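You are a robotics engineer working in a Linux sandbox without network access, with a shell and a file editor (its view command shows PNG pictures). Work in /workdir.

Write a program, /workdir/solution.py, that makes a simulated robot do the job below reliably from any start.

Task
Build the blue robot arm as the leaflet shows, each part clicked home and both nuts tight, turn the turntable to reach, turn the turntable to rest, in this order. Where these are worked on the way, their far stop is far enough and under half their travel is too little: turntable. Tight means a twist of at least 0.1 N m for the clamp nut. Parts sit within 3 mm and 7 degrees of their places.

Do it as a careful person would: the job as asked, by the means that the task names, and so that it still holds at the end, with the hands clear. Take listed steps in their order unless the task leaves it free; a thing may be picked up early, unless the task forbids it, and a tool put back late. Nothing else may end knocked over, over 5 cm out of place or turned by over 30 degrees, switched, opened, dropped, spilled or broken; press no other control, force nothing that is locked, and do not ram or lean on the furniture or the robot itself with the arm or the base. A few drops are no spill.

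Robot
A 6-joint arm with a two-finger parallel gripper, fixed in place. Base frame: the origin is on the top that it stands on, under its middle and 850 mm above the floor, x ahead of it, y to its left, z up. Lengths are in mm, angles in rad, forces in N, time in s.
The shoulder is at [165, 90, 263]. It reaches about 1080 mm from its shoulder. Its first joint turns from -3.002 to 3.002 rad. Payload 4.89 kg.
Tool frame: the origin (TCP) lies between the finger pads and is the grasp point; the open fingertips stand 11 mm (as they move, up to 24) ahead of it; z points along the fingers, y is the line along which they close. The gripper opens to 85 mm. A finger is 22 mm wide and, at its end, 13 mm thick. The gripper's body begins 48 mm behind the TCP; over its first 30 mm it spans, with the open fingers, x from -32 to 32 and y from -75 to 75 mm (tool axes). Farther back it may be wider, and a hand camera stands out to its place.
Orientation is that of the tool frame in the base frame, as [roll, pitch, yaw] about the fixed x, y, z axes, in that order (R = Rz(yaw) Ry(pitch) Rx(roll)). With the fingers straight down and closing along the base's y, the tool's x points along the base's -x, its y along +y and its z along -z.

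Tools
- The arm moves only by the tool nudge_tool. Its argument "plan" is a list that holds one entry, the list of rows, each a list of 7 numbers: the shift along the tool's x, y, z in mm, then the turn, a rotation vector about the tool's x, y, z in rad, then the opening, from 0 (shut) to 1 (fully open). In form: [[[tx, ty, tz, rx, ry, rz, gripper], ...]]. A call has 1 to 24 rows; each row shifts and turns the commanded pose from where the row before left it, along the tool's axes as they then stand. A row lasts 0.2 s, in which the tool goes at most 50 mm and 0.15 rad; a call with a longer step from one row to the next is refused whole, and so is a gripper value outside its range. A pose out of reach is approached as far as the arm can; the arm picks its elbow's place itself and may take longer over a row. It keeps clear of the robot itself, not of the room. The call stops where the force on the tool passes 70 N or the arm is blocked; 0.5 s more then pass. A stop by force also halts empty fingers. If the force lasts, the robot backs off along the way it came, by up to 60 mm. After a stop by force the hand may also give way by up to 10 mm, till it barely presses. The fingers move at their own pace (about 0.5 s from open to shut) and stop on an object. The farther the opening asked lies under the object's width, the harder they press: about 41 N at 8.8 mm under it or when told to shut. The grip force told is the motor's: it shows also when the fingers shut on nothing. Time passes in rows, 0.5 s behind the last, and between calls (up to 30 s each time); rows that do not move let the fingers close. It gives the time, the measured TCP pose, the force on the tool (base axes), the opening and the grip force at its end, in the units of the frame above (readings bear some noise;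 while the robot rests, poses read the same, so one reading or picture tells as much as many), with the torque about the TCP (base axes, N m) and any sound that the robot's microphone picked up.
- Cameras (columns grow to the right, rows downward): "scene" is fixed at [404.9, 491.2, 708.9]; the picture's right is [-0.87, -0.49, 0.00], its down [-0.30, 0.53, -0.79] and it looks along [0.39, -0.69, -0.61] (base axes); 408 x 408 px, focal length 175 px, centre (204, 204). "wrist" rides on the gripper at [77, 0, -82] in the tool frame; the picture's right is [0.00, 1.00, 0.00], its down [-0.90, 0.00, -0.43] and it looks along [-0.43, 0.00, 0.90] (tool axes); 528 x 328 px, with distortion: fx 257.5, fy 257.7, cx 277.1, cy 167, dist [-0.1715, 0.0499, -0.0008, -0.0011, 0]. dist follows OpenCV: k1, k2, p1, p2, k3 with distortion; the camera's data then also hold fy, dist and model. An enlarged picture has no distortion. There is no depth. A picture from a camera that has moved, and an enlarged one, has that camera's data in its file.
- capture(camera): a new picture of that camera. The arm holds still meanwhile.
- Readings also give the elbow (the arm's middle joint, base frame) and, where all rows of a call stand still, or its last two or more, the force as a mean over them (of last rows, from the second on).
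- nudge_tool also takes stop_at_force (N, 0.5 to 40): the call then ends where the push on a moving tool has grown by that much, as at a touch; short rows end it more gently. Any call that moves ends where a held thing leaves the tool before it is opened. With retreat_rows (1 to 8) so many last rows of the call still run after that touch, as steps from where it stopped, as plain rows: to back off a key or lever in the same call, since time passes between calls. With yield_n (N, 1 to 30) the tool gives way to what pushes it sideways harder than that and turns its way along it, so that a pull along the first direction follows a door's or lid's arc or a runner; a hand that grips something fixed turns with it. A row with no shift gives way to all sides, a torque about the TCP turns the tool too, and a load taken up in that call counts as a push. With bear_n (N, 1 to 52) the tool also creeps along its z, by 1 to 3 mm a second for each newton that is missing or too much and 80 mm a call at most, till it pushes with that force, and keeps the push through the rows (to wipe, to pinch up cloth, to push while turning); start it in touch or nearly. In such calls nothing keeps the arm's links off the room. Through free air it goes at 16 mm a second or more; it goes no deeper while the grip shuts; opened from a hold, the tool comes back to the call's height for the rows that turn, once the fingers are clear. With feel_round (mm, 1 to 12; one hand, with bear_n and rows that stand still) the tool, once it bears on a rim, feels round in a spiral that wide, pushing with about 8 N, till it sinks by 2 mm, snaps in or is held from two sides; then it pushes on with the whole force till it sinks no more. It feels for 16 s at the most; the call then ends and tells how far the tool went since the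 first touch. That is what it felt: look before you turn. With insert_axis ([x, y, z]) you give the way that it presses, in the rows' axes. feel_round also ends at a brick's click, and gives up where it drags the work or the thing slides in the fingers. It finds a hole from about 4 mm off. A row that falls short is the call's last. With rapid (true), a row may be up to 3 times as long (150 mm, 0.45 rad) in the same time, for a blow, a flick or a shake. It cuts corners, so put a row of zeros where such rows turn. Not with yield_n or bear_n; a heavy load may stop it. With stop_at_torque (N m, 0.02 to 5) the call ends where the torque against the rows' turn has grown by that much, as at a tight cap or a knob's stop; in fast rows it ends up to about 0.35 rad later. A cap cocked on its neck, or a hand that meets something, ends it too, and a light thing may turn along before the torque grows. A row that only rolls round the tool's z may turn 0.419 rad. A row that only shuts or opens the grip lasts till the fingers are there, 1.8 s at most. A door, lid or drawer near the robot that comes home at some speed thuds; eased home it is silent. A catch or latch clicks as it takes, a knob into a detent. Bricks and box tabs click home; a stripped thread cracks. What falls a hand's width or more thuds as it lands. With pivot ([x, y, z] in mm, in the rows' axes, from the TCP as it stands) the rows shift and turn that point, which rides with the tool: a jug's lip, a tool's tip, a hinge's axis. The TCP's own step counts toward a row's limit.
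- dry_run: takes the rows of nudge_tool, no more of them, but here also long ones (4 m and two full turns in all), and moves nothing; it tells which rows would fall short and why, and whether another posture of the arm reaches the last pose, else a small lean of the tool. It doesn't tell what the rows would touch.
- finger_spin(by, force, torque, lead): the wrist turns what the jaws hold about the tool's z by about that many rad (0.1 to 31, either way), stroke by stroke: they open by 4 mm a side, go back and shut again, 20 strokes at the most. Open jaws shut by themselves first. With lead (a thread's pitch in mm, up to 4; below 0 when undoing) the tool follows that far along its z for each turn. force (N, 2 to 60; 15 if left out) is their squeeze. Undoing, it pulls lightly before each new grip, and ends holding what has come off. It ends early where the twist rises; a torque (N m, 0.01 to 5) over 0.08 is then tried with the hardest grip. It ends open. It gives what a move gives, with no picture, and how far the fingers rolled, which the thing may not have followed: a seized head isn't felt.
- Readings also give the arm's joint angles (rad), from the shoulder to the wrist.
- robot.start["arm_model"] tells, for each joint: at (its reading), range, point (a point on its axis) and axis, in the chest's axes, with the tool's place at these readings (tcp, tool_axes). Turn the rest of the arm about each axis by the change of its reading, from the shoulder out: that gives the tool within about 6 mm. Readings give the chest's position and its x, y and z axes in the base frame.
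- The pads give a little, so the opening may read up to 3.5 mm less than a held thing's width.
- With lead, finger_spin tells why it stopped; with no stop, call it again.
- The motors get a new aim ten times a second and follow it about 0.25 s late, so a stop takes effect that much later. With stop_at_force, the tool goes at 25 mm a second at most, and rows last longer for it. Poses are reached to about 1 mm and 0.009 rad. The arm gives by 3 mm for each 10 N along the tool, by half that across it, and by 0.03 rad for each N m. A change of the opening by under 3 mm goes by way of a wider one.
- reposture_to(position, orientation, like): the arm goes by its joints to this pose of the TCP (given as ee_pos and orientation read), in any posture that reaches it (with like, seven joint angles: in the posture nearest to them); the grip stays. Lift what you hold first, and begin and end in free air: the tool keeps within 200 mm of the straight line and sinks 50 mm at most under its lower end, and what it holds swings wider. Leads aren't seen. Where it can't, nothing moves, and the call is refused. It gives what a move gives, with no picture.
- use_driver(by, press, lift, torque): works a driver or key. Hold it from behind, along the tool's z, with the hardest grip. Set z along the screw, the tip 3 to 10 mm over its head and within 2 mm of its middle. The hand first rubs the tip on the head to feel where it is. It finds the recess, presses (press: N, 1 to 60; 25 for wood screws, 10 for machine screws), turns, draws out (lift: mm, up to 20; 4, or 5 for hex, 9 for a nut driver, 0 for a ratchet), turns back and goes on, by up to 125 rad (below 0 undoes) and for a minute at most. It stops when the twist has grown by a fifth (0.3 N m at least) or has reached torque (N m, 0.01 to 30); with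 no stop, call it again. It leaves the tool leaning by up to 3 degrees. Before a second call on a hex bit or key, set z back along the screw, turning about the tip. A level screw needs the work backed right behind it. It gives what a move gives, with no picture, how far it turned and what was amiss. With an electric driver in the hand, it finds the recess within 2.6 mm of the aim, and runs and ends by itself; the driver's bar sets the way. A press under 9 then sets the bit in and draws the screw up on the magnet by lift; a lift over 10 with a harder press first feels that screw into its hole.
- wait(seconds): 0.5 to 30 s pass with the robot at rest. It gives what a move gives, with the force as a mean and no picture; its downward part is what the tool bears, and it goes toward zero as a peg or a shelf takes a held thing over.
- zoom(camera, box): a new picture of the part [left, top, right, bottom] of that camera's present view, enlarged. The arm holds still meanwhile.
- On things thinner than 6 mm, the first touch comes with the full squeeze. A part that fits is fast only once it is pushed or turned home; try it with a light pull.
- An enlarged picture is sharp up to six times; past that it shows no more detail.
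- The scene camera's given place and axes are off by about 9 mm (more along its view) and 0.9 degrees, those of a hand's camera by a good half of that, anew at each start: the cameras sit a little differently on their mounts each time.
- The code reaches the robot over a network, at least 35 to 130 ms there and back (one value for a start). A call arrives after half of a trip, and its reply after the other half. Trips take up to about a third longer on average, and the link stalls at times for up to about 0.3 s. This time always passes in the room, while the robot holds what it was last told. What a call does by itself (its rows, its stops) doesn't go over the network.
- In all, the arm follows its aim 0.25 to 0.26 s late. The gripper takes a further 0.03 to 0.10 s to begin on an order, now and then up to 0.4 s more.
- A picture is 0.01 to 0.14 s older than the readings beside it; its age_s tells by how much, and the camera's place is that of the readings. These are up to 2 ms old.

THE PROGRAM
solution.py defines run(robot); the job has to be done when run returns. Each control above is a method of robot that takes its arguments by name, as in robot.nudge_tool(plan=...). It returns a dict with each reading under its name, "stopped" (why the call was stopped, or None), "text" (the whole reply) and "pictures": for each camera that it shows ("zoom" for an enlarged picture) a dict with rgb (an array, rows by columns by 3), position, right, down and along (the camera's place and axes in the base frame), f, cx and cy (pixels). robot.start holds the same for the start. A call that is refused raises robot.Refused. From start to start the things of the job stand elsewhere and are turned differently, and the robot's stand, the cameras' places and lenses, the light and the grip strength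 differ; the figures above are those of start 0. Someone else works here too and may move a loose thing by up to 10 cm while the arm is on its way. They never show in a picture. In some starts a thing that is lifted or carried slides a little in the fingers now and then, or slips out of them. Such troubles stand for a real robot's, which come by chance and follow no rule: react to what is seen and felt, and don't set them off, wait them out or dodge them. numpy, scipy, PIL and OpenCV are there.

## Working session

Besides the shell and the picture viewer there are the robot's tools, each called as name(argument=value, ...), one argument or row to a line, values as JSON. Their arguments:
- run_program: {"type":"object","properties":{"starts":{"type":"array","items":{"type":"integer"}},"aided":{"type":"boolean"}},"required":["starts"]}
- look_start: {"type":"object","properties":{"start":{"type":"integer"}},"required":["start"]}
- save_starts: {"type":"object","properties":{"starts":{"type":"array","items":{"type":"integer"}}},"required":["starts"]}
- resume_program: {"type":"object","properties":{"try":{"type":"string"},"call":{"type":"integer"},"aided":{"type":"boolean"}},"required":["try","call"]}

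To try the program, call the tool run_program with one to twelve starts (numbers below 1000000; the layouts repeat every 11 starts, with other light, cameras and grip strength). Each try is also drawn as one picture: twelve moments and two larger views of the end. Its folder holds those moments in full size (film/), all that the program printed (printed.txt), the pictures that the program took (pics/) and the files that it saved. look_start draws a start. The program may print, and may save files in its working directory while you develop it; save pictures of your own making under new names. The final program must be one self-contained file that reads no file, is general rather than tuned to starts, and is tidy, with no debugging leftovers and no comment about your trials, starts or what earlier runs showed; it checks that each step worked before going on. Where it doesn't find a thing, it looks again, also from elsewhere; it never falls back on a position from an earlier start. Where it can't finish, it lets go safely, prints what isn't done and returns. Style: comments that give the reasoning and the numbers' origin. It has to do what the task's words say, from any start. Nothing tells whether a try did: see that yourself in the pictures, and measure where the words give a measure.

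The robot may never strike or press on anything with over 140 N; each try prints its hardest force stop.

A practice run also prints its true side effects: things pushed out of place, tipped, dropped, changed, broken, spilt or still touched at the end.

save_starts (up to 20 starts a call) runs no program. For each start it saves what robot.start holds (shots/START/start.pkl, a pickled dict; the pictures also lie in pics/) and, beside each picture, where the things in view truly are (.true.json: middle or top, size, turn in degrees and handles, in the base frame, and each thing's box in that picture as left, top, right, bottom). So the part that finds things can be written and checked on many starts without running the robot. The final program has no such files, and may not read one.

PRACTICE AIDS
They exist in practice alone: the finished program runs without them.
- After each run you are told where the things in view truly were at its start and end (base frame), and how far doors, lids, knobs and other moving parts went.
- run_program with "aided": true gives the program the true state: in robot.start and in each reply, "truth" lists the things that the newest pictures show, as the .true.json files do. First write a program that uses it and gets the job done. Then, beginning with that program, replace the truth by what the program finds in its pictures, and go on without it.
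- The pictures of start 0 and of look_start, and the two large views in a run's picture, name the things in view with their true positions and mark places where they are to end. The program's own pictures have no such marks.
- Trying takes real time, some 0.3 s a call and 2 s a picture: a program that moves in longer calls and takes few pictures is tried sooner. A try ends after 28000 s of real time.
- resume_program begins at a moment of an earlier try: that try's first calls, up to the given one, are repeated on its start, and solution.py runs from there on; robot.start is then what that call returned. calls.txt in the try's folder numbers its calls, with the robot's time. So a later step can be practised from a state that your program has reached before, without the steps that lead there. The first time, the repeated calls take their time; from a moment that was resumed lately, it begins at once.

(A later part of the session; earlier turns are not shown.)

```bash
cd /workdir; cat src/f_bench.py
```

```text
# ---------------------------------------------------------------- the bench

# Shares of a part's edges that the pictures bear out. One that is there shows 0.3 to 0.8, the right part in a wrong
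# attitude up to 0.4, and one that isn't there under 0.1.
PLAIN, SURE, FAIR, FAINT = 0.45, 0.35, 0.22, 0.1


def spot_stand(view, near=None):
    """The base's pose in a view and its share of edges borne out: it is sought at blue patches, or all round near."""
    stand, sketch = SOLIDS["stand"], Sketch(view, 1.5 if near is None else 2)
    turns = [pose(turn=turn * Z) for turn in np.arange(0, 2 * np.pi, 0.06)]
    if near is None:
        poses = [planar(pose(sketch.rays_end(seed, DECK))) @ turn for seed in sketch.blobs("blue", 7000) for turn in turns]
    else:
        poses = [sketch.match(stand, near @ turn, anywhere=True)[0] for turn in turns]
    if not poses:
        return None, 0.0
    T, _ = max((sketch.match(stand, T) for T in poses), key=score_of)
    return fit(stand, T, [view], (6, 3, 1.5), loose=(9, 9, 6, 0.015, 0.015, 0.1))


def likelihood(T):
    """Few parts lie upside down, and many would look much the same if they did."""
    return 1.0 if T[2, 2] > -0.7 else 0.8


def printed(T, views):
    """Only its print tells the battery's top from its bottom. Above 0 if the views show print on the top at this pose,
    below 0 if they show that face plain, 0 if they don't show it."""
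    face = apply(T, np.dstack([*np.meshgrid(np.arange(-18, 16, 0.5), np.arange(-10, 10, 0.5)), np.full((40, 68), 21.7)]))
    shades = [cv2.GaussianBlur(sample(view.rgb, view.project(face)[0])[..., 0], (0, 0), 0.7) + 0.01 for view in views
              if angle(view.camera[:3, 3] - face[20, 34], T[:3, 2]) < 1.3]
    # Closing fills in thin strokes but not shadows. Strokes read under 0.8 of what is round them, a plain face over 0.93.
    return max((0.87 - np.percentile(shade / cv2.morphologyEx(shade, cv2.MORPH_CLOSE, np.ones((7, 7))), 4) for shade in shades), default=0)


class Bench:
    """What is known of the things on the bench."""

    def __init__(self):
        self.base = self.turntable = self.board = None
        self.parts = kit()

    def named(self, name):
        return next(part for part in self.parts if part.name == name)

    def things(self, but=()):
        """(solid, pose) of all that has been found, but for these parts."""
        fixed = zip(("base", "turntable", "parts board"), (self.base, self.turntable, self.board))
        return ([(SOLIDS[name], T) for name, T in fixed if T is not None]
                + [(part.solid, part.T) for part in self.parts if part.T is not None and part not in but])

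    def seat_of(self, part):
        carrier = {"base": self.base, "turntable": self.turntable}.get(part.carrier)
        return (self.seat_of(self.named(part.carrier)) if carrier is None else carrier) @ part.seat

    def loose(self):
        return [part for part in self.parts if not part.seated]

    def built(self):
        """The base and the turntable, each with all that sits on it, as two solids."""
        groups = [list(SHAPES["base"]), list(SHAPES["turntable"])]
        for part in self.parts:
            if part.seated:
                on_table = part.carrier != "base"
                T = inv(self.turntable if on_table else self.base) @ self.seat_of(part)
                groups[on_table] += [piece.moved(T) for piece in part.solid.pieces]
        return [Solid(pieces) for pieces in groups]

    def set_stand(self, base, turntable):
        self.base, self.turntable = planar(base), planar(turntable)
        for part in self.parts:
            if part.seated:
                part.T = self.seat_of(part)

    @property
    def turned(self):
        """The turntable's angle from REST."""
        return wrap(heading(self.turntable[:3, 0]) - heading(self.base[:3, 0]))

    def track(self, views, base, reaches, blockers=()):
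        """Follows the turntable, and if asked the base, in new views: neither is fixed, so any push may move them.

        Returns the share of edges borne out; if that is too small, nothing is changed.
        """
        lower, upper = self.built()
        B, T, slack = self.base, self.turntable, reaches[0] / 3
        if base:
            B, support = fit(lower, B, views, reaches, [*blockers, (upper, T)], (slack, slack, 0.02, 2e-4, 2e-4, 0.01 * slack), most=900)
            T = B @ inv(self.base) @ T
        if base != "only":
            T, support = fit(upper, T, views, reaches, [*blockers, (lower, B)], (slack, slack, 0.02, 2e-4, 2e-4, 0.04 * slack), T, 1200)
            B = B if base else shifted(B, T[:3, 3] - B[:3, 3])
        if support > FAIR:
            self.set_stand(B, T)
        return support

    def spot_work(self, view):
        """Finds the base, and the turntable's angle on it, anywhere in a view; tells whether it did."""
        known, B = (self.base, self.turntable), planar(spot_stand(view, self.base)[0])
        sketch, upper = Sketch(view, 2), self.built()[1]
        self.set_stand(B, max((B @ pose(turn=a * Z) for a in np.linspace(0, REACH, 31)), key=lambda T: sketch.match(upper, T)[1]))
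        found = self.track([view], True, WIDELY) > FAIR
        if not found:
            self.set_stand(*known)
        return found

    def in_seat(self, part, views):
        """The share of a part's edges that the views bear out in its seat: 0 if they clearly show it beside or above
        that, and FAIR if they hardly show the place."""
        seat, blockers = self.seat_of(part), self.things(but=[part])
        if sum(len(Edges(part.solid, seat, view, 1, blockers, 400).points) for view in views) < 30:
            return FAIR
        held, support = fit(part.solid, seat, views, (2, 1), blockers, (0.5, 0.5, 0.1, 0.01, 0.01, 0.01))
        free, other = fit(part.solid, seat, views, (5, 2.5, 1), blockers, (2, 2, 3, 0.1, 0.1, 0.1))
        off = gap(free, held, part.solid.centre)[0] > 2.5 or angle(free[:3, 2], Z) > 0.1
        return 0.0 if off and other > max(1.25 * support, 0.9 * SURE) else support

    def to_come(self, part):
        """(solid, pose) of the parts that will sit in the arm by the time that this one goes in, and don't yet."""
        return [(other.solid, self.seat_of(other)) for other in self.parts[:self.parts.index(part)] if not other.seated]

    def ground(self, points, spare=0.0):
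        """The height of what a loose part would lie on at these points, with the raised areas widened by spare."""
        x, y, _ = np.moveaxis(apply(inv(self.base), points), -1, 0)
        height = np.where(np.hypot(x, y) < 47.7 + spare, DECK, PLATE * ((abs(x - 16) < 115.6 + spare) & (abs(y) < 65.8 + spare)))
        if self.board is not None:
            over = np.all(abs(apply(inv(self.board), points)[..., :2]) < np.add(BOARD[:2], spare), -1)
            height = np.maximum(height, BOARD[2] * over)
        return height

    def spot_board(self, views):
        """The parts board, roughly: a rectangle of wood with none round it (the floor is wood too), on a 4 mm grid."""
        grid = np.stack([*np.meshgrid(np.arange(-900, 600, 4), np.arange(-700, 300, 4)), np.full((250, 375), BOARD[2])], -1)
        grid = apply(self.base, grid)
        wood, seen = np.zeros((2,) + grid.shape[:2], np.float32)
        for view in views:
            pixels, depth = view.project(grid)
            shows = view.inside(pixels) & (depth > 0)
            wood += shows * (lookup(view.blurred(1)[1], pixels, COLOURS.index("wood")) - 0.5)
            seen += shows
        offsets, best = np.stack(np.meshgrid(*[np.arange(-280, 281, 4)] * 2), -1), (0.0, None)
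        for a in np.arange(0, np.pi, 0.03):
            beyond = (abs(offsets @ pose(turn=a * Z)[:2, :2]) - BOARD[:2]).max(2)
            inner, rim = beyond < 0, (beyond > 0) & (beyond < 20)
            score = cv2.filter2D(wood / np.maximum(seen, 1), -1, np.float32(inner / inner.sum() - rim / rim.sum()),
                                 borderType=cv2.BORDER_CONSTANT)
            if score.max() > best[0]:
                best = score.max(), planar(pose(grid.reshape(-1, 3)[score.argmax()], (a + heading(self.base[:3, 0])) * Z))
        return best

    def fit_board(self, views):
        """Sets the parts board exactly; its pegs tell which way round it lies."""
        solid = SOLIDS["parts board"]
        T, _ = fit(solid, self.board, views, WIDELY, loose=(20, 20, 0.01, 1e-4, 1e-4, 0.1))
        pegs = Solid(solid.pieces[1:])
        self.board = planar(max((T, T @ pose(turn=np.pi * Z)), key=lambda P: fit(pegs, P, views, (2,), loose=[0.01] * 6)[1]))

    def laid(self, part, R, middle):
        """The pose of a part so turned, lying flat under this point."""
        T = pose(middle, R) @ pose(-part.solid.centre)
        return shifted(T, Z * (self.ground(middle) - apply(T, part.solid.corners)[:, 2].min()))

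    def tipped(self, part, T):
        """The pose that a part sinks into from here: over an edge it tilts till its weight is lowest."""
        skin = part.solid.skin[::2]
        for step in (0.15, 0.06, 0.02, 0.006):
            poses = [about(apply(T, part.weight_at), (a * step, b * step, 0)) @ T
                     for a, b in itertools.product((0, -1, 1, -2, 2), repeat=2)]
            points = np.array([apply(P, skin) for P in poses])
            lifts = (self.ground(points) - points[..., 2]).max(1)
            T = shifted(poses[lifts.argmin()], Z * lifts.min())
        return T

    def guesses(self, part, sketch, seed, rests):
        """The best matches round a seed (with None, anywhere in the sketch), for these attitudes and all headings."""
        def laid_at(pixel, R):
            spot = sketch.rays_end(pixel, 15)
            return self.laid(part, R, sketch.rays_end(pixel, apply(self.laid(part, R, spot), part.solid.centre)[2]))

        found = []
        for rest in rests:
            alike = sum(abs(rest[2] @ S[:3, :3] @ rest[2] - 1) < 0.01 for S in part.symmetries)
            count = int(2 * np.pi * part.solid.reach / 5 / alike) + 1
            for k in range(count):
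                R = pose(turn=Z * 2 * np.pi * k / count / alike)[:3, :3] @ rest
                pixel = seed
                if seed is None:
                    T, _ = sketch.match(part.solid, laid_at(sketch.middle, R), anywhere=True)
                    pixel = sketch.pixels(apply(T, part.solid.centre))
                found.append(sketch.match(part.solid, laid_at(pixel, R)))
        return found

    def measure(self, part, T, views, reaches):
        """Fits a loose part from this pose on; returns its pose and the share of its edges borne out.

        Height and tilt show badly from above, so they are taken from how it must lie, unless the pictures clearly
        tell otherwise (it may lean on another part).
        """
        blockers = self.things(but=[part])
        views = [view for view in views if view.inside(view.project(apply(T, part.solid.centre))[0], -10)]
        free, free_support = fit(part.solid, T, views, reaches, blockers, (8, 8, 4, 0.1, 0.1, 0.2), most=250)
        if free_support < 0.7 * FAIR:
            return free, free_support
        T, support = fit(part.solid, self.tipped(part, free), views, (2, 1.5), blockers, (3, 3, 0.03, 0.002, 0.002, 0.1), most=250)
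        if support < 0.8 * free_support:
            T, support = free, 0.8 * free_support
        if part.threaded and abs(T[2, 2]) < 0.99:         # a round part is reckoned to lie with its y axis level
            T = T @ pose(turn=Z * heading(T[2, :2]))
        return T, support

    def examine(self, part, views):
        """Measures a part in close views. From afar most parts look much the same turned end for end, so that is tried too."""
        T, support = self.measure(part, part.T, views, (5, 2.5, 1.5))
        best = T, support * likelihood(T)
        for axis in (X, Y, Z):
            turn = about(part.solid.centre, np.pi * axis)
            if support > 0.7 * FAIR and not any(np.allclose(turn[:3, :3], S[:3, :3]) for S in part.symmetries):
                twin, share = self.measure(part, self.tipped(part, T @ turn), views, (4, 2, 1.5))
                best = max(best, (twin, 0.97 * share * likelihood(twin)), key=score_of)
        T, support = best
        if part.name == "battery pack":
            T = max(T, T @ about(part.solid.centre, np.pi * X), key=lambda P: printed(P, views) + 0.01 * P[:3, 2] @ part.T[:3, 2])
        return T, support / likelihood(best[0])

    def judge(self, part, guesses, views):
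        """Fits the best few distinct guesses to all views; returns the best pose and its share of edges borne out."""
        tried, best = [], (None, 0.0)
        for T, score in sorted(guesses, key=score_of, reverse=True):
            if len(tried) == 6 or (tried and score < (0.85 if best[1] > SURE else 0.65) * tried[0][0]):
                break
            if (any(np.all(np.less(gap(T, other, part.solid.centre), (12, 0.4))) for _, other in tried)
                    or any(np.linalg.norm(apply(T, part.solid.centre) - spot) < 15 for spot in part.not_at)):
                continue
            tried.append((score, T))
            tipped = self.tipped(part, T)
            for start in [T, tipped] if max(gap(T, tipped, part.solid.centre) / np.array([1.5, 0.04])) > 1 else [T]:
                P, support = self.measure(part, start, views, (6, 3, 1.5))
                support *= likelihood(P)
                if support > best[1] and not self.taken(apply(P, part.solid.skin[::5]), part):
                    best = P, support
        return best

    def taken(self, points, part):
        """Whether a good share of these points lies inside other things."""
        inside = points[:, 2] < self.ground(points) - 3
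        for other in self.parts:
            if other.T is not None and other is not part and np.linalg.norm(other.middle - points.mean(0)) < 140:
                inside |= other.solid.distance(apply(inv(other.T), points)) < 0.5
        return inside.mean() > 0.12

    def seeds(self, part, sketches):
        """(sketch, seed) pairs on patches of the part's colour; of seeds at one spot, that nearest to a picture's middle."""
        area = np.prod(np.sort(part.solid.high - part.solid.low)[1:]) * 0.6
        found = [(sketch, seed) for sketch in sketches for seed in sketch.blobs(part.colour, area)]
        others = [other for other in self.parts if other.T is not None and other is not part]
        kept, spots = [], []
        for sketch, seed in sorted(found, key=lambda entry: np.linalg.norm(entry[1] - entry[0].middle)):
            spot = sketch.rays_end(seed, 15)
            if (all(np.linalg.norm(spot - other) > 14 for other in spots)
                    and all(other.solid.distance(apply(inv(other.T), [spot]))[0] > 4 for other in others)):
                kept.append((sketch, seed))
                spots.append(spot)
        return kept

    def search(self, parts, views, enough=SURE):
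        """Looks for these parts in the views, till enough of their edges are borne out: the large ones first, and
        first as they usually lie and by their colour."""
        sketches = [Sketch(view, 1.0) for view in views]
        best = {part: 0.0 for part in parts}
        for usual, by_colour in ((True, True), (True, False), (False, True), (False, False)):
            for part in sorted(parts, key=lambda part: -part.solid.reach):
                if best[part] >= enough or (by_colour and part.colour == "white"):
                    continue
                rests = [R for k, R in enumerate(part.rests) if usual == (k == 0 or R[2, 2] > 0.95)]
                seeds = self.seeds(part, sketches) if by_colour else [(sketch, None) for sketch in sketches]
                guesses = [guess for sketch, seed in seeds for guess in self.guesses(part, sketch, seed, rests)]
                T, support = self.judge(part, guesses, views)
                if support > max(best[part] * 1.1, FAIR):
                    part.T, best[part] = T, support
        return best
```

```bash
cd /workdir; sed -n 1,270p src/g_plan.py
```

```text
# ---------------------------------------------------------------- planning
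# Choices are made by cost: 1 is a slight drawback, such as a hand that leans by 45 degrees; infinity can't be done.

ROOM, TIGHT = 12.0, 7.0       # how much wider than a part the fingers open; the lesser where things are close
APPROACH = 30.0               # the hand comes to a grip, and leaves it, along its own axis over this far
LIFT = 35.0                   # a part that has been gripped is lifted straight up by this
HOVER = 12.0                  # a part is brought this far over the mouth of its seat
AGAIN = 5.0                   # the cost of putting a part down to take it anew
STEEPEST = 1.15               # the most that the hand leans at a part on the bench: then its body is about to touch
LOW = 70.0                    # the height to go across at: loose parts stand up to 50 mm high, and someone may move them
LINK = 62.0                   # the radius of the wrist's housings, with some to spare


@functools.lru_cache(None)
def swept(width, room=0.0, travel=0.0):
    """The boxes that the hand fills while it opens by room and draws back by travel."""
    shut, opened = hand_boxes(width), hand_boxes(min(FULL, width + room))
    boxes = np.stack([np.minimum(shut[:, 0], opened[:, 0]) - travel * Z, np.maximum(shut[:, 1], opened[:, 1])], 1)
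    boxes[4:] += [[-2], [2]]      # only the fingers' ends are known exactly
    return boxes


def box_corners(boxes):
    return boxes[:, list(itertools.product((0, 1), repeat=3)), (0, 1, 2)].reshape(-1, 3)


def nearest(points, boxes):
    """The least distance from points to boxes, up to 20 mm."""
    points = points[np.all((points > boxes[:, 0].min(0) - 20) & (points < boxes[:, 1].max(0) + 20), axis=1)].astype(np.float32)
    low, high = boxes.astype(np.float32).transpose(1, 2, 0)[..., None]
    outside = np.maximum(np.maximum(low - points.T[:, None], points.T[:, None] - high), 0)
    return np.sqrt(np.square(outside).sum(0).min(initial=400))


def crowding(clearance):
    """The cost of passing this near to something: poses are reached to about 1 mm, and things are seen to 0.5."""
    return np.inf if clearance < 1.5 else 0.15 * max(0.0, 5 - clearance) ** 2


def over_ground(height):
    """The clearance that a height counts as: the ground is known well, and a light touch on it does no harm."""
    return height + 2.3 if height > 1.2 else 0.0


def cheapest(bounds, extra):
    """The index for which bounds[index] + extra(*index) is least, and that sum; extra is dear and never below 0."""
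    best, least = None, np.inf
    for flat in np.argsort(bounds, axis=None):
        index = np.unravel_index(flat, bounds.shape)
        if bounds[index] >= least:
            break
        total = bounds[index] + extra(*index)
        if total < least:
            best, least = index, total
    return best, least


def within_reach(T):
    """This tool pose, leaned out or in no more than the arm needs to reach it."""
    sideways = cross(unit((T[:3, 3] - FIRST_AXIS) * (1, 1, 0)), Z)
    for lean in sorted(np.arange(-0.8, 0.81, 0.1), key=abs):
        leaned = tool_pose(T[:3, 3], apply(pose(turn=lean * sideways), T[:3, 2]), np.clip(roll_of(T), 0.001 - ROLL, ROLL - 0.001))
        if links(leaned) is not None:
            return leaned
    return T


def overhead(T):
    """A tool pose over this one and above all the work, which stands up to 265 mm high."""
    return within_reach(raised(T, 380 - T[2, 3]))


class Space:
    """The free room over the bench, with these parts left out and more (solid, pose) pairs put in.

    Things are taken as points on their skins: all of them within 100 mm of near, a few of them elsewhere.
    """

    def __init__(self, bench, but=(), near=None, more=()):
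        self.bench, self.things = bench, bench.things(but) + list(more)
        points = np.vstack([apply(T, solid.skin) for solid, T in self.things])
        points = points[points[:, 2] > bench.ground(points) + 0.5]
        self.points = self.few = points[np.unique(np.floor(points / 6) @ (1, 1e3, 1e6), return_index=True)[1]]
        if near is not None:
            self.points = np.vstack([self.few, points[np.linalg.norm(points - near, axis=1) < 100]])
        self.tall = self.few[self.few[:, 2] > 45]

    def off_furniture(self, points, radius=0.0):
        """The leaflet leans on its stand right behind the base, before a cabinet: all stays in front of both."""
        _, y, z = apply(inv(self.bench.base), points).T
        return np.all((y + 1.2 * radius < np.minimum(75 + 0.7 * z, 260)) | (z - radius > 450))

    def arm_fits(self, T):
        points = links(T)
        if points is None:
            return False
        points = np.vstack([points, (points[1:] + points[:-1]) / 2])
        return (points[:, 2].min() > LINK + 15 and self.off_furniture(points, LINK)
                and np.square(self.tall[:, None] - points).sum(2).min(initial=np.inf) > LINK ** 2)

    def room_round(self, T, boxes):
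        """How far boxes at this pose stay from everything."""
        corners = apply(T, box_corners(boxes))
        over = over_ground((corners[:, 2] - self.bench.ground(corners, spare=2)).min())
        return min(over, nearest(apply(inv(T), self.points), boxes)) if over and self.off_furniture(corners) else 0.0

    def clearance(self, T, boxes):
        """How far the hand, given as boxes, stays from everything at this tool pose (0 where the arm can't be so)."""
        room = self.room_round(T, boxes)
        return room if room and self.arm_fits(T) else 0.0

    def grip_cost(self, T, width, room, lift):
        """The cost of being at this grip with the fingers open, and of rising from it by lift with them shut."""
        if links(T) is None or links(drawn_back(T, APPROACH)) is None or links(raised(T, lift)) is None:
            return np.inf
        cost = crowding(self.clearance(T, swept(width, room, APPROACH)))
        for height in (0.3 * lift, lift):
            if cost < np.inf and self.clearance(raised(T, height), swept(width)) < 2:
                return np.inf
        return cost + 0.03 * roll_of(T) ** 2

    def spots(self, part):
        """Points on the parts board to put a part down at: the emptiest first, and those in easy reach."""
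        spots = apply(self.bench.board, [(x, y, BOARD[2]) for x in range(-200, 201, 20) for y in range(-60, 61, 20)])
        free = np.array([np.linalg.norm((self.few - spot)[:, :2], axis=1).min() for spot in spots])
        far = np.linalg.norm((spots - FIRST_AXIS)[:, :2], axis=1)
        inside = (BOARD[:2] - abs(apply(inv(self.bench.board), spots)[:, :2])).min(1)
        return spots[np.argsort((np.maximum(0, part.solid.reach + 45 - free) / 20) ** 2 + ((far - 630) / 200) ** 2
                                + (np.maximum(0, part.solid.reach + 25 - inside) / 20) ** 2)]

    def stance(self, target, distance, rolls, acrosses, unlike=None, aside=0.3):
        """A free tool pose from which the camera sees target, at this distance and one of these rolls and angles
        across the picture. Where there is a choice it looks from 30 degrees off plumb, and unlike another sight line."""
        leans = [np.zeros(3)] + [np.tan(lean) * level(k * np.pi / 4) for lean in (0.15, 0.3, 0.45, 0.6, 0.8) for k in range(8)]
        poses, costs = [], []
        for lean, roll in itertools.product(leans, rolls):
            R = tool_pose(target, -Z - lean, roll)[:3, :3]
            for across in acrosses:
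                ray = R @ unit([-np.tan(aside), np.tan(across), 1])
                poses.append(pose(target - distance * ray - R @ CAMERA[:3, 3], R))
                costs.append(4 * lean @ lean + 0.2 * abs(roll) + (len(acrosses) > 1) * ((angle(ray, -Z) - 0.55) / 0.25) ** 2
                             + (0 if unlike is None else (max(0, 0.9 - angle(ray, unlike)) / 0.2) ** 2))
        blockers = [(solid, T) for solid, T in self.things if apply(T, solid.corners)[:, 2].max() > target[2] + 60]
        spots = target + 20 * np.array([Z, X + Z, Y + Z, Z - X, Z - Y])

        def hindrance(k):
            if self.clearance(poses[k], swept(FULL)) < 18:
                return np.inf
            return 2.0 * hidden(spots, apply(poses[k], CAMERA[:3, 3]), blockers).sum()

        best, _ = cheapest(np.array(costs), hindrance)
        return None if best is None else poses[best[0]]


class Course:
    """Finds ways through a space for the hand and what it holds, given as (pose in the tool's frame, boxes) pairs."""

    def __init__(self, space, bodies):
        self.space, self.bench, self.bodies = space, space.bench, bodies

    def room(self, T):
        return min(self.space.room_round(T @ H, boxes) for H, boxes in self.bodies) if self.space.arm_fits(T) else 0.0

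    def lowest(self, T):
        return min(apply(T @ H, box_corners(boxes))[:, 2].min() for H, boxes in self.bodies)

    def checker(self, ends, margin):
        """A test of whether a way through some poses keeps this margin, but for near its ends, which may not do so."""
        ends = [(T[:3, 3], 0.7 * self.room(T)) for T in ends]

        def wanted(T):
            return min([margin] + [own + 0.01 * margin * np.linalg.norm(T[:3, 3] - end) for end, own in ends])

        return lambda *stops: all(links(T) is not None and self.room(T) >= wanted(T)
                                  for A, B in zip(stops, stops[1:]) for T in between(A, B, 25, 0.15))

    def way(self, start, goal):
        """Poses to go by from start to goal, or None. They keep 15 mm off everything if they can, else 7; and only to
        get out of a tight place, 3."""
        def legs():
            for margin in (15, 7):
                for first in filter(None, (self.low_leg(start, goal, margin), [start])):
                    yield first, self.route(first[-1], goal, margin)
            yield self.route(start, overhead(start), 3), self.route(overhead(start), goal, 7)

        stops = next((first + rest for first, rest in legs() if first and rest), None)
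        return stops and [Q for P, Q in zip([start] + stops, stops) if max(gap(P, Q)) > 0.01]

    def low_leg(self, start, goal, margin):
        """The first stretch for a part that has been picked up. The board lies 4 cm from the bench's edge, and a part
        that slips bounces about as far as it falls: so it leaves the edge straight, and goes as low as it can."""
        if len(self.bodies) == 1 or self.lowest(start) > LOW - 10 or gap(start, goal)[0] < 40:
            return []

        def inward(T):
            return apply(inv(self.bench.board), T[:3, 3])[1]

        inner = shifted(start, max(0, min(50, inward(goal)) - inward(start)) * self.bench.board[:3, 1])
        track = [start, inner] + list(itertools.takewhile(lambda T: inward(T) < 110, between(inner, goal, 70, 0.6)))
        clear, best = self.checker([start], margin), []
        all_seen = all(part.T is not None for part in self.bench.parts)
        for height in np.linspace(max(self.lowest(start), LIFT), LOW, 4) if all_seen else [LOW]:
            leg = [start]
            for T in track:
                T = within_reach(raised(T, height - self.lowest(T)))
                if self.room(T) <= margin or not clear(leg[-1], T):
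                    break
                leg.append(T)
            best = max(best, leg[1:], key=len)
        return best

    def route(self, start, goal, margin):
        """A way that keeps this margin: up, across at a safe height and down."""
        clear = self.checker([start, goal], margin)
        hang = max(T[2, 3] - self.lowest(T) for T in (start, goal))
        low = LOW + hang
        if (min(start[2, 3], goal[2, 3]) > low or gap(start, goal)[0] < 40) and clear(start, goal):
            return [goal]
        detour = apply(self.bench.base, (-200, -240, 0))
        for height in sorted({low, max(low, start[2, 3], goal[2, 3]), max(low, 200), 290 + hang}):
            for up, down in itertools.product(*(itertools.islice(self.exits(T, height, clear), 3) for T in (start, goal))):
                A, B = up[-1], down[-1]
                middle = within_reach(tool_pose(detour + height * Z, A[:3, 2] + B[:3, 2] - Z, (roll_of(A) + roll_of(B)) / 2))
                for via in ([], [middle]):
                    if clear(A, *via, B):
                        return up + via + down[::-1] + [goal]
        return None

    def exits(self, T, height, clear):
        """Ways from a pose up to this height: straight, or first out from under whatever is over it. Where a lift has
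        led into a nook, they begin from where the hand came in."""
        front, inward = -self.bench.base[:3, 1], unit((FIRST_AXIS - T[:3, 3]) * (1, 1, 0))
        sideways = [30 * Z + way for way in (40 * front, 100 * front, 200 * front, 100 * inward, -100 * inward)]
        for first, away in itertools.product((T, drawn_back(raised(T, -LIFT), APPROACH)), [0 * Z, -80 * T[:3, 2]] + sideways):
            out = within_reach(shifted(first, away))
            top = within_reach(raised(out, max(0, height - out[2, 3])))
            if clear(T, first, out, top):
                yield [first, out, top]


class Grasps:
    """The ways to hold a part: tool poses in its frame, with their widths and what speaks against them."""

    def __init__(self, part):
        self.part, rows = part, []
        for *spans, axis, turn in (grip + (0.0,) * (5 - len(grip)) for grip in part.grips):
            R, spans = pose(turn=turn * Z)[:3, :3], np.array(spans, float)
            lines = [[spans[k].mean()] if k == axis else np.arange(spans[k, 0] + 0.25, spans[k, 1], 0.5) for k in range(3)]
            face = np.array(list(itertools.product(*lines))) @ R.T
            close, width = R[:, axis], round(np.ptp(spans[axis]), 1)
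            for slope in np.arange(24) * np.pi / 12:
                ahead = R @ (np.cos(slope) * np.roll(X, axis + 1) + np.sin(slope) * np.roll(X, axis + 2))
                rows += self.across_face(face, close, ahead, width)
        self.G, self.width, self.hold, self.push = (np.array(column) for column in zip(*rows))
        self.own_cost = functools.lru_cache(None)(self.own_cost)
        self.failures = np.zeros(len(rows))

    def across_face(self, face, close, ahead, width):
        """The grasps on a face (given as points half a mm apart) with the fingers pointing along ahead."""
        side, centre, rows = cross(close, ahead), face.mean(0), []
        turns = [axes(ahead, sign * side) for sign in SIDES]
        deep, wide = (face - centre) @ ahead, (face - centre) @ side
        weight = (self.part.weight_at - centre) @ np.column_stack([ahead, side])
        count = max(1, int((wide.max() + 3) / 5))
        for offset in 5.0 * np.arange(-count, count + 1):
            d, w = deep[abs(wide - offset) < 11], wide[abs(wide - offset) < 11]
            for depth in (4.5, 6, 8, 11, 14):
                tip = d.min() + depth
                sure = 0.25 * np.count_nonzero((abs(w - offset) < 9.5) & (d < tip - 1.5))       # mm2, if it is 1.5 mm off
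                if sure < 10 or tip > d.max() + 3.5:
```

```bash
cd /workdir; sed -n 271,520p src/g_plan.py
```

```text
                    continue
                touch = np.array([d[d < tip], w[d < tip]])
                middle = touch.mean(1)
                spread = np.sqrt(touch.var(1).sum())          # friction resists a twist in proportion to this
                hold = ((2.5 / spread) ** 2 + 40 / sure + np.square((weight - middle) / 12 / spread).sum()
                        + ((middle[1] - offset) / 12) ** 2 + (depth / 30) ** 2)
                lever = np.hypot(*(centre + middle[0] * ahead + middle[1] * side)[:2])      # it goes home along its own z axis
                push = (lever / 2.5 / spread) ** 2
                if self.part.threaded and (ahead[2] > -0.999 or offset):
                    push = np.inf                             # the wrist has to spin it about that axis
                rows += [(pose(centre + side * offset + ahead * (tip - fingertip(width)), R), width, hold, push) for R in turns]
        return rows

    def own_cost(self, g):
        """The cost of the part's other features being in the hand's way."""
        points = apply(inv(self.G[g]), self.part.solid.skin)
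        boxes, beside = swept(self.width[g], ROOM, APPROACH), abs(points[:, 1]) > self.width[g] / 2 + 0.7
        return crowding(min(nearest(points[beside], boxes[:4]), nearest(points[::3], boxes[4:])))

    def slant(self, R, steepest):
        """For each of the part's symmetries and each grasp: the cost of the hand's lean if the part is turned so."""
        ups = np.array([R[2, :3] @ S[:3, :3] for S in self.part.symmetries])
        lean = np.arccos(np.clip(-ups @ self.G[:, :3, 2].T, -1, 1))
        return np.where(lean < steepest, (lean / 0.8) ** 2, np.inf)

    def headroom(self, R):
        """For each of the part's symmetries and each grasp: how far the open hand's lowest point is over the part's."""
        ups = np.array([R[2, :3] @ S[:3, :3] for S in self.part.symmetries])
        heights = np.einsum("si,gij->sgj", ups, self.G[:, :3])
        over = heights[..., 3] - (self.part.solid.corners @ ups.T).min(0)[:, None]
        for width in set(self.width):
            over[:, self.width == width] += (heights[:, self.width == width, :3] @ box_corners(swept(width, ROOM)).T).min(2)
        return over

    def taking(self, R):
        """For each grasp: the cost of using it on the part lying so on an empty, level surface."""
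        return (self.slant(R, STEEPEST) + np.vectorize(lambda height: crowding(over_ground(height)))(self.headroom(R))).min(0)

    def leaving(self, R):
        """For each of the part's symmetries and each grasp: the cost of letting it go in this attitude. It has to fall
        a few mm where the hand would meet the ground first."""
        drop = np.maximum(0, 2 - self.headroom(R))
        return self.slant(R, STEEPEST) + np.where(drop < 12, drop / 2, np.inf)

    def releases(self):
        """The ways to put the part down, as (the number of a resting attitude, the attitude that it is let go in, the
        cost for each grasp). Let go on a corner it topples, so it can be turned farther than the hand can lean."""
        part, ways = self.part, []
        for rest, (R, steady) in enumerate(zip(part.rests, part.steadiness)):
            for tilt, k in [(0, 0), *itertools.product((0.3, 0.6, 0.9, 1.15, 1.35), range(8))]:
                tilted, farther = (pose(turn=a * level(k * np.pi / 4))[:3, :3] @ R for a in (tilt, tilt + 0.15))
                if not tilt or (part.falls_to(tilted[2], R) and part.falls_to(farther[2], R)):
                    fall = np.subtract(*(((part.weight_at - part.solid.corners) @ A[2]).max() for A in (tilted, R)))
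                    risk = (0.35 / steady) ** 2 * (1 + fall / 3) + (tilt > 0) + 2 * tilt
                    ways.append((rest, tilted, self.leaving(tilted).min(0) + risk))
        return ways

    def spurn(self, g):
        """Makes a grasp that has failed, and those like it, dearer: by twice as much each time."""
        alike = (self.width == self.width[g]) & (self.G[:, :3, 2] @ self.G[g, :3, 2] > 0.95)
        self.hold = self.hold + 1.5 * alike * 2 ** self.failures
        self.failures += alike


# The grasp's number, the part's pose that it goes with, how much wider the fingers open, whether it leads straight
# to the seat, how far askew it comes, and the cost of the whole way to the seat.
Step = collections.namedtuple("Step", "g T room straight twist cost")


class Planner:
    """Finds how to get a part to its seat: in one go, or by putting it down in between, turned or within better reach."""

    def __init__(self, bench, part, more=(), gone=()):
        self.bench, self.part, self.grasps = bench, part, part.grasps
        self.seat = bench.seat_of(part)
        self.here, self.there = (Space(bench, [part, *gone], apply(T, part.solid.centre), more) for T in (part.T, self.seat))
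        self.seat_slant = self.grasps.slant(self.seat, 1.65)
        self.seat_bound = self.seat_slant.min(0) + self.grasps.push
        self.at_seat = functools.lru_cache(None)(self.at_seat)

    def at_seat(self, g):
        """The seat's pose (of those that look alike) that suits this grasp, and the cost beyond seat_bound."""
        G, width, seats = self.grasps.G[g], self.grasps.width[g], [self.seat @ S for S in self.part.symmetries]
        best, cost = cheapest(self.seat_slant[:, g] - np.nan_to_num(self.seat_slant[:, g].min(), posinf=0),
                              lambda s: self.there.grip_cost(seats[s] @ G, width, TIGHT, self.part.depth + HOVER))
        return (None if best is None else seats[best[0]]), cost

    def at_rest(self, space, T, g):
        """How wide the fingers open for this grasp on the part lying at T, and the cost."""
        G, width = self.grasps.G[g], self.grasps.width[g]
        cost = space.grip_cost(T @ G, width, ROOM, LIFT)
        tight = 0.7 + space.grip_cost(T @ G, width, TIGHT, LIFT) if cost > 0.7 else np.inf
        return (ROOM, cost) if cost <= tight else (TIGHT, tight)

    def by_parking(self, onward):
        """For each grasp: the cost of putting the part down from it and going on, given that of going on from each rest."""
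        return AGAIN + np.min([cost + onward[rest] for rest, _, cost in self.grasps.releases], axis=0)

    def onward(self):
        """For each resting attitude: the cost of the best way on to the seat, and its first grasp."""
        grasps = self.grasps
        takings = [grasps.taking(R) + grasps.hold for R in self.part.rests]
        ways = [cheapest(cost + self.seat_bound,
                         lambda g: np.inf if grasps.own_cost(g) == np.inf else grasps.own_cost(g) + self.at_seat(g)[1])
                for cost in takings]
        for _ in range(2):
            later = self.by_parking([cost for _, cost in ways])
            ways = [min(way, cheapest(cost + later, grasps.own_cost), key=lambda way: way[1]) for way, cost in zip(ways, takings)]
        return [cost for _, cost in ways], [index and index[0] for index, _ in ways]

    def first_step(self, straight=True, twist=0.0):
        """The best way to begin, or None; unless straight is allowed it is one that puts the part down again.

        With a twist the fingers come that much askew, so that they turn the part where it lies as they shut.
        """
        grasps = self.grasps
        bounds = grasps.slant(self.part.T, STEEPEST) + grasps.hold

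        @functools.lru_cache(None)
        def taking(s, g):
            if grasps.own_cost(g) == np.inf:
                return None, None, np.inf
            T = self.part.T @ self.part.symmetries[s]
            T, room, cost = self.twisting(T, g, twist) if twist else (T, *self.at_rest(self.here, T, g))
            return T, room, cost + grasps.own_cost(g)

        best, cost = None, np.inf
        if straight:
            best, cost = cheapest(bounds + self.seat_bound, lambda s, g: taking(s, g)[2] if taking(s, g)[2] == np.inf
                                  else taking(s, g)[2] + self.at_seat(g)[1])
        if cost > AGAIN + 2:
            other, longer = cheapest(bounds + self.by_parking(self.onward[0]), lambda s, g: taking(s, g)[2])
            if longer < cost:
                best, cost, straight = other, longer, False
        return best and Step(best[1], *taking(*best)[:2], straight, twist, cost)

    def twisting(self, T, g, twist):
        """For a grasp that comes askew: the pose into which it turns the part, how wide it opens, and the cost."""
        G, width, skin = self.grasps.G[g], self.grasps.width[g], self.part.solid.skin[::3]
        turned = about(apply(T @ G, Z * (fingertip(width) - 4)), twist * Z) @ T
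        room = round(ROOM + 24 * np.tan(abs(twist)) + width * (1 / np.cos(twist) - 1))
        cost = self.here.grip_cost(turned @ G, width, room, 10) if width + room < FULL else np.inf
        if cost < np.inf:
            points = apply(turned, skin)
            if (nearest(apply(inv(turned @ G) @ T, skin), swept(width + room, 0, APPROACH)) < 2
                    or np.any(points[:, 2] < self.bench.ground(points) - 1.5) or self.bench.taken(points, self.part)
                    or self.at_rest(self.here, turned, g)[1] == np.inf):
                cost = np.inf
        return turned, room, cost

    def shove(self):
        """For a part that cannot be gripped where it lies: a push that takes it to where it can be, or else farthest
        into the open, with the hand's pose and opening at its start. None if there is no such push."""
        bench, part, grasps = self.bench, self.part, self.grasps
        points, weight = apply(part.T, part.solid.skin[::2]), apply(part.T, part.weight_at)

        def astray(point):
            """How far a point is beyond the room between the board's front and the back of the base."""
            return (abs(apply(inv(bench.board), point)[:2] - (0, 95)) - (305, 170)).max()

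        def hemmed(point):
            return np.linalg.norm(point - bench.board[:3, 3]) - 2 * np.linalg.norm(point - bench.base[:3, 3])

        def pushes():
            lesser = []
            for far, k in itertools.product((30, 60, 100, 140), range(16)):
                push = far * level(heading(bench.board[:3, 0]) + k * np.pi / 8)
                if astray(weight + push) > max(0, astray(weight)) or any(
                        np.mean(bench.ground(moved) > moved[:, 2] + 2) > 0.02 or bench.taken(moved, part)
                        for moved in points + np.linspace(push / 6, push, 6)[:, None]):
                    continue
                end, space = bench.tipped(part, shifted(part.T, push)), Space(bench, [part], weight + push)
                _, cost = cheapest(grasps.slant(end, 0.9) + grasps.hold, lambda s, g: np.inf if grasps.own_cost(g) == np.inf
                                   else grasps.own_cost(g) + self.at_rest(space, end @ part.symmetries[s], g)[1])
                if cost < 6:
                    yield push
                elif far < 100 and hemmed(weight + push) < hemmed(weight):
                    lesser.append(push)
            yield from sorted(lesser, key=lambda push: hemmed(weight + push))

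        for push in pushes():
            for width, side in ((0, 0), (70, 1), (70, -1)):
                T = self.behind(points, weight, push, width, side)
                if T is not None and Course(self.here, [(np.eye(4), swept(width))]).route(drawn_back(T, APPROACH), overhead(T), 7):
                    return push, T, width
        return None

    def behind(self, points, weight, push, width, side):
        """A pose from which a fingertip (side 1 or -1; with 0, both) can push through the weight of a thing with these
        points, or None."""
        hand, way, tip = swept(width, 0, APPROACH), unit(push), pose((0, -side * (width / 2 + 6), -fingertip(width)))
        leans = [np.zeros(3)] + [np.tan(lean) * level(heading(way) + k * np.pi / 4) for lean in (0.25, 0.5, 0.8) for k in range(8)]
        heights = np.unique(self.bench.ground(weight + np.linspace(-30 * way, push, 8))) + 2.5
        for lean, height, aside, k in itertools.product(leans, heights, (0, 6, -6), range(4)):
            T = pose(weight + aside * cross(Z, way), axes(lean - Z, level(heading(way) + k * np.pi / 2))) @ tip
            T = raised(T, height - apply(T, box_corners(hand))[:, 2].min())
            if links(T) is None or self.here.clearance(shifted(T, -10 * way), hand) < 2.5:
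                continue
            while nearest(apply(inv(T), points), hand) < 3:
                T = shifted(T, -2 * way)
            touches = nearest(apply(inv(shifted(T, 9 * way + 1.5 * Z)), points), swept(width)[:4]) == 0
            if touches and all(self.here.clearance(shifted(T, step), hand) > 2.5 for step in np.linspace(0 * push, push + 4 * way, 8)):
                return T
        return None

    def parking(self, g, H):
        """Where on the parts board to put down the part, held by grasp g at H in the tool's frame, so that it can be
        taken on from there, even once the whole arm is built: its pose as it is let go, and as it will lie then.
        None if there is no such place."""
        bench, part, grasps = self.bench, self.part, self.grasps
        onward, following = self.onward
        space = Space(bench, [part], more=bench.to_come(part))
        spots, corners = space.spots(part)[:40], part.solid.corners
        turns = [pose(turn=Z * k * np.pi / 6)[:3, :3] for k in range(12)]
        for rest, tilted, costs in sorted(grasps.releases, key=lambda way: way[2][g] + onward[way[0]])[:6]:
            if costs[g] + onward[rest] == np.inf:
                break
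            R, G = part.rests[rest], grasps.G[following[rest]]
            S = part.symmetries[grasps.leaving(tilted)[:, g].argmin()]
            again = min(part.symmetries, key=lambda S: (R[2] @ (S @ G)[:3, :3]) @ Z + abs((R[2] @ (S @ G)[:3, :3]) @ Y))
            foot = corners[(corners @ tilted[2]).argmin()]
            drop = max(0, 2 - ((apply(S @ inv(H), box_corners(swept(grasps.width[g], ROOM))) - foot) @ tilted[2]).min())

            def poses(i, k):
                lying = bench.laid(part, turns[k] @ R, spots[i])
                return pose((*apply(lying, foot)[:2], BOARD[2] + drop), turns[k] @ tilted) @ pose(-foot) @ S, lying

            def trouble(i, k):
                leaving, lying = poses(i, k)
                if (np.any(abs(apply(inv(bench.board) @ lying, corners)[:, :2]) > np.subtract(BOARD[:2], 6))
                        or min(nearest(apply(inv(T), space.few), part.solid.boxes) for T in (leaving, lying)) < 14):
                    return np.inf
                cost = space.grip_cost(leaving @ inv(H), grasps.width[g], ROOM, LIFT)
                return cost if cost == np.inf else cost + self.at_rest(space, lying @ again, following[rest])[1]

            best, _ = cheapest(np.add.outer(0.3 * np.arange(len(spots)), np.zeros(len(turns))), trouble)
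            if best:
                return poses(*best)
        return None
```

```bash
cd /workdir; sed -n 1,310p src/h_job.py
```

```text
# ---------------------------------------------------------------- the job

PITCH = 0.8                   # of the M5 studs
TIGHT_TWIST = 0.11            # N m; a nut is tight from 0.1 on


def insist(step, *arguments):
    """Takes a step, and up to twice more if it meets with a setback."""
    for _ in range(2):
        with contextlib.suppress(Setback):
            return step(*arguments)
    return step(*arguments)


class Job:
    def __init__(self, robot):
        self.arm, self.bench = Robot(robot), Bench()
        self.held = self.H = self.grip = None     # the part in the hand, its pose in the tool's frame, and the grasp's number
        self.reached = self.rested = False
        self.doubts = []

    # ------------------------------------------------------------ moving

    def check_hold(self):
        part = self.held
        if part and (self.arm.width < part.grasps.width[self.grip] - 5 or "left the tool" in (self.arm.stopped or "")):
            part.T, self.held = self.bench.laid(part, (self.arm.T @ self.H)[:3, :3], self.arm.T[:3, 3]), None
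            raise Setback("it slipped out of the fingers")

    def travel(self, goal, opening=None):
        """Goes to a tool pose by a free way. An empty hand takes a narrower opening first, a wider one on arrival."""
        arm = self.arm
        opening = arm.aim if self.held or opening is None else min(FULL, opening)
        if opening < arm.aim:
            arm.open(opening)
        bodies = [(np.eye(4), swept(round(arm.width)))] + ([(self.H, self.held.solid.boxes)] if self.held else [])
        stops = Course(Space(self.bench, [self.held], arm.T[:3, 3]), bodies).way(arm.T, goal)
        if stops is None:
            raise NoWay("no free way was found")
        for stop in stops:
            arrived = arm.move(stop)
            self.check_hold()
            if not arrived:
                raise Setback(f"the arm stopped on its way: {arm.stopped}")
        if opening > arm.aim:
            arm.open(opening)

    def visit(self, target, distance, rolls=(0,), acrosses=(0,), **wishes):
        """Brings the camera before a point; tells whether there is a free place for it and a way there."""
        T = Space(self.bench).stance(target, distance, rolls, acrosses, **wishes)
        if T is not None:
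            with contextlib.suppress(NoWay):
                self.travel(T, FULL)
                return True
        return False

    # ------------------------------------------------------------ looking

    def close_looks(self, target, size, distance=210):
        """Two views of a point along sight lines that lie well apart."""
        views, sight = [], None
        for _ in range(2):
            if any(self.visit(target, far, (0, 1.5, -1.5), (0, 0.45, -0.45), unlike=sight) for far in (distance, 1.5 * distance)):
                views.append(self.arm.look(target, size))
                sight = target - views[-1].camera[:3, 3]
        if not views:
            raise Setback("the camera cannot be brought there")
        return views

    def find_base(self):
        """Finds the base by its blue turntable, from high over the bench ahead, then to either side."""
        arm = self.arm
        arm.move(within_reach(raised(arm.T, max(0, 400 - arm.T[2, 3]))))
        for bearing in (0, -0.5, 0.5, -1, 0):
            outward = level(bearing)
            arm.move(tool_pose(FIRST_AXIS + 520 * outward + 250 * Z, 0.45 * outward - Z, 0))
            sketch = Sketch(arm.look(FIRST_AXIS + 720 * outward - 263 * Z, 2000, balance=True), 2.5)
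            spots = [sketch.rays_end(seed, DECK) for seed in sketch.blobs("blue", 6000)]
            spots = [spot for spot in spots if np.linalg.norm(spot - FIRST_AXIS) < 1200][:4]
            T, support = max((spot_stand(arm.look(spot, 260, balance=True)) for spot in spots), key=score_of, default=(None, 0))
            if support > FAIR:
                self.bench.set_stand(T, T)
                if self.calibrate():
                    return
        raise Stuck("the base was not found")

    def seek_base(self):
        """Finds the base anew when it is not as it was: someone may have moved it."""
        last = self.bench.base[:3, 3]
        if not any(self.visit(last, 520, (roll,)) and self.bench.spot_work(self.arm.look(last, 440)) for roll in (0, 1.5, -1.5)):
            raise Stuck("the base is no longer to be found")

    def look_at_work(self, point, size, distance):
        """Two views of a point (in the turntable's frame) in which the base and the turntable have been followed."""
        for _ in range(2):
            views = self.close_looks(apply(self.bench.turntable, point), size, distance)
            if self.bench.track(views, True, WIDELY) > FAIR:
                break
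            self.seek_base()
        return views

    def calibrate(self):
        """The camera sits up to a centimetre off its told place. Views of the base that differ in distance, in roll
        and in where it lies in the picture tell that from the base's own place."""
        target, views = self.bench.base[:3, 3] + 60 * Z, []
        for distance, roll, across in ((400, 0, 0), (270, 0, 0.55), (180, 0, 0), (270, 1.6, -0.5), (220, -1.6, 0), (270, -1.6, 0.5)):
            if self.visit(target, distance, (roll,), (across,)):
                views.append(self.arm.look(target, 140))
        if len(views) < 4:
            return False
        T, supports = calibrate(SOLIDS["stand"], self.bench.base, views)
        if sorted(supports)[1] < 0.8 * SURE:      # glare may spoil one view
            self.arm.mount[:] = np.eye(4)
            return False
        self.bench.set_stand(T, T)
        return True

    def bring_base_near(self):
        """The nuts are spun with the hand upright, which the arm can do to 915 mm from its first axis. A base that
        stands too far off for that is slid nearer by its servo cradle (48 mm wide), though less than 5 cm."""
        arm, bench = self.arm, self.bench
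        first = bench.base[:3, 3]
        inward = (FIRST_AXIS - first) * (1, 1, 0)
        way = min(44, np.linalg.norm(inward) - 845)
        if way < 20:
            return
        grips = [within_reach(bench.turntable @ pose((0, -3, 70.7 + fingertip(48)), axes(-Z, side * Y))) for side in SIDES]
        grip = min(grips, key=lambda T: abs(roll_of(T) + 0.5))
        self.travel(within_reach(raised(grip, 35)), 48 + ROOM)
        if arm.move(grip, step=5, stop_at_force=6) or gap(arm.T, grip)[0] < 2:
            arm.open(0)
            start, goal = arm.T, shifted(arm.T, way * unit(inward))
            for _ in range(3):        # the arm gives by some mm under the 12 N that it takes
                if gap(arm.T, goal)[0] < 2 or not arm.move(goal, step=3, stop_at_force=30):
                    break
            moved = (arm.T[:3, 3] - start[:3, 3]) * (1, 1, 0)
            bench.set_stand(shifted(bench.base, moved), shifted(bench.turntable, moved))
        self.let_go(48 + ROOM)
        self.look_at_work(40 * Z, 200, 280)

    def find_board(self):
        """The parts lie on and round a plywood board before the base."""
        bench, views = self.bench, []
        for x in (-180, -420, 120):
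            if self.visit(apply(bench.base, (x, -200, 0)), 620):
                views.append(self.arm.look(apply(bench.base, (x, -200, 0)), 2000))
                score, T = bench.spot_board(views)
                if score > 0.6:
                    bench.board = T
                    return
        raise Stuck("the parts board was not found")

    def tiles(self, rings):
        """Views 230 x 370 mm large that overlap along the board: first of the board itself, then of what is round it."""
        bench, views = self.bench, []
        spots = [[(x, 0, 0) for x in range(-340, 341, 170)] + [(x, 0, 0.4) for x in range(255, -256, -170)],
                 [(x, y, 0) for y in (-190, 190) for x in range(-425, 426, 170)] + [(510, 0, 0), (-510, 0, 0)]]
        for x, y, across in itertools.chain(*spots[:rings]):
            target = apply(bench.board, (x, y, 0))
            if self.visit(target, 400, acrosses=(across,)):       # the tiles overlap, so one may be left out
                views.append(self.arm.look(target, 230))
        return views

    def survey(self, views):
        """Brings what is known of the loose parts up to date with these views."""
        bench = self.bench
        for part in bench.loose():
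            if part.T is not None and any(view.inside(view.project(part.middle)[0], 25) for view in views):
                T, support = bench.measure(part, part.T, views, (4, 2, 1.5))
                part.T = T if support > FAIR else None
        bench.search([part for part in bench.loose() if part.T is None], views)

    def find_parts(self):
        views = self.tiles(1)
        self.bench.fit_board(views)
        self.survey(views)

    def locate(self, part):
        """Measures a part from close by. If it isn't where it was, it is sought round there, then farther and farther."""
        bench, last = self.bench, None if part.T is None else part.middle
        for rings in (None, 0, 1, 2, 2):
            if rings is not None:
                part.T = None
                if rings or last is not None:
                    self.survey(self.tiles(rings) if rings else self.close_looks(last * (1, 1, 0), 270, 330))
            if part.T is None:
                continue
            seemed = part.middle
            views = self.close_looks(seemed, part.size)
            part.T, support = bench.examine(part, views)
            if support < PLAIN:
                T = part.T
                if bench.search([part], views, PLAIN)[part] > 1.1 * support:
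                    T, support = bench.examine(part, views)
                part.T = T
            if support > 0.8 * SURE:
                return views if np.linalg.norm(part.middle - seemed) < 12 else self.locate(part)
            if rings is not None:
                part.not_at.append(seemed)
        part.T = None
        raise Stuck(f"the {part.name} was not found")

    def regard(self, view):
        """Sees where the held part is between the pads.

        One picture tells little along its sight line. So a small shift is taken to lie across that line; a large one
        is a slide, which goes straight down, or a swing about the pads.
        """
        arm, solid = self.arm, self.held.solid
        T, pads, close = arm.T @ self.H, apply(arm.T, Z * (fingertip(arm.width) - 4)), arm.T[:3, 1]
        sight, down = (pose(pads, axes(way - close * (way @ close), cross(close, way))) for way in (pads - view.camera[:3, 3], -Z))
        P, support = fit(solid, T, [view], (1.5, 1), (), (1, 0.3, 0.15, 0.01, 0.015, 0.01), sight)
        shifted_far = gap(P, T, apply(inv(T), pads))[0] > 1.2
        if shifted_far or support < SURE:
            slid, other = max((fit(solid, T, [view], (4, 2, 1), (), (0.3, 0.3, 5, 0.01, 0.15, 0.01), down,
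                                   first=shifted(about(pads, swing * close) @ T, far * down[:3, 2]))
                               for far, swing in itertools.product((0, 4, 9), (0, -0.2, 0.2, -0.45, 0.45))), key=score_of)
            if other > support + (-0.03 if shifted_far else 0.1):
                P, support = slid, other
        if support > 0.7 * FAIR:
            self.H = inv(arm.T) @ P

    def inspect(self):
        """Looks over all that has been built; what has come off counts as loose again. Tells whether all sits."""
        bench, shares = self.bench, {"base": 1.0, "turntable": 1.0}
        built, split = [part for part in bench.parts if part.seated], bench.parts.index(bench.named("upper arm"))
        for group, low in ((bench.parts[:split], True), (bench.parts[split:], False)):
            parts = [part for part in group if part.seated]
            if not parts:
                continue
            corners = np.vstack([apply(inv(bench.turntable) @ part.T, part.solid.corners) for part in parts])
            middle, size = (corners.min(0) + corners.max(0)) / 2, 0.7 * np.linalg.norm(np.ptp(corners, axis=0)) + 30
            if low:
                views = self.look_at_work(middle, max(size, 160), 300)
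            else:
                views = self.close_looks(apply(bench.turntable, middle), size, 300)
                bench.track(views, False, WIDELY)
            shares.update({part.name: bench.in_seat(part, views) for part in parts})
        # A part that shows well in its seat vouches for the one that carries it, which may be all but hidden by now.
        for part in reversed(built):
            if shares[part.name] > FAIR:
                shares[part.carrier] = 1.0
        for part in built:
            shares[part.name] = min(shares[part.name], shares.get(part.carrier, 0.0))
            part.seated = shares[part.name] > FAINT
        return all(part.seated for part in built)

    # ------------------------------------------------------------ handling

    def take(self, part, step, views):
        """Grips a part as planned, after a last look from right before it."""
        arm, bench, grasps = self.arm, self.bench, part.grasps
        G, width = grasps.G[step.g], grasps.width[step.g]
        self.travel(drawn_back(step.T @ G, APPROACH), width + step.room)
        view = arm.look(part.middle, part.size)
        blockers = bench.things(but=[part])
        T, support = fit(part.solid, part.T, [view], (4, 2, 1.5), blockers, (4, 4, 0.05, 0.004, 0.004, 0.1))
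        if support < 0.6 * FAIR or gap(T, part.T, part.solid.centre)[0] > 3 or (gap(T, part.T)[1] > 0.08 and not part.threaded):
            raise Moved("it no longer lies where it did")
        T, _ = fit(part.solid, part.T, views + [view], (1.5, 1), blockers, (1, 1, 0.05, 0.004, 0.004, 1e-3 if part.threaded else 0.03))
        part.T = T @ inv(part.T) @ step.T
        goal = part.T @ G
        arm.settle(drawn_back(goal, 20), within=(0.6, 0.008))
        if arm.move(goal, step=4, stop_at_force=6) and gap(arm.T, goal)[0] > 0.7:
            arm.move(goal, stop_at_force=6)
        if gap(arm.T, goal)[0] > 2.5:
            arm.move(drawn_back(goal, APPROACH), step=10)
            raise Setback("the fingers met something on their way to it")
        arm.open(0)
        if not -4.5 < arm.width - width < 3:
            shut = arm.width
            self.let_go(width + step.room)
            raise Setback(f"the fingers shut to {shut:.0f} mm on it, not to {width:.0f}")
        # The pads centre and align the part; only its place between them is left as it was.
        off = inv(arm.T) @ goal
        self.held, self.grip, self.H = part, step.g, pose(off[:3, 3] * (1, 0, 1), rotvec(off) * Y) @ inv(G)
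        if step.twist:
            self.let_go(width + ROOM)
        elif self.is_fast():
            if part.threaded:
                self.tighten()
            self.leave_seated(part)
        else:
            arm.move(raised(arm.T, LIFT), step=10)
            self.check_hold()

    def is_fast(self):
        """Tries a held part that stands in its seat with a light pull: it may have clicked unheard."""
        arm, part, start = self.arm, self.held, self.arm.T
        off = apply(arm.T @ self.H, part.solid.centre) - apply(self.bench.seat_of(part), part.solid.centre)
        if np.hypot(*off[:2]) > 5 or not -10 < off[2] < part.depth:
            return False
        # The arm gives by 3 mm under the 10 N that would lift the base.
        came = arm.move(raised(start, 7), step=1, stop_at_force=5)
        self.check_hold()
        if not came:
            arm.move(start)
        return not came

    def leave_seated(self, part):
        """Lets go of a part that is home, and sees that it stays there."""
        self.let_go(part.grasps.width[self.grip] + TIGHT)
        part.T, part.seated = self.bench.seat_of(part), True
        if self.bench.in_seat(part, [self.arm.look(part.middle, part.size)]) < FAIR and not self.inspect():
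            raise Setback("it is not seen in its seat")

    def let_go(self, opening, back=APPROACH):
        arm = self.arm
        if self.held:
            self.held.T, self.held = arm.T @ self.H, None
```

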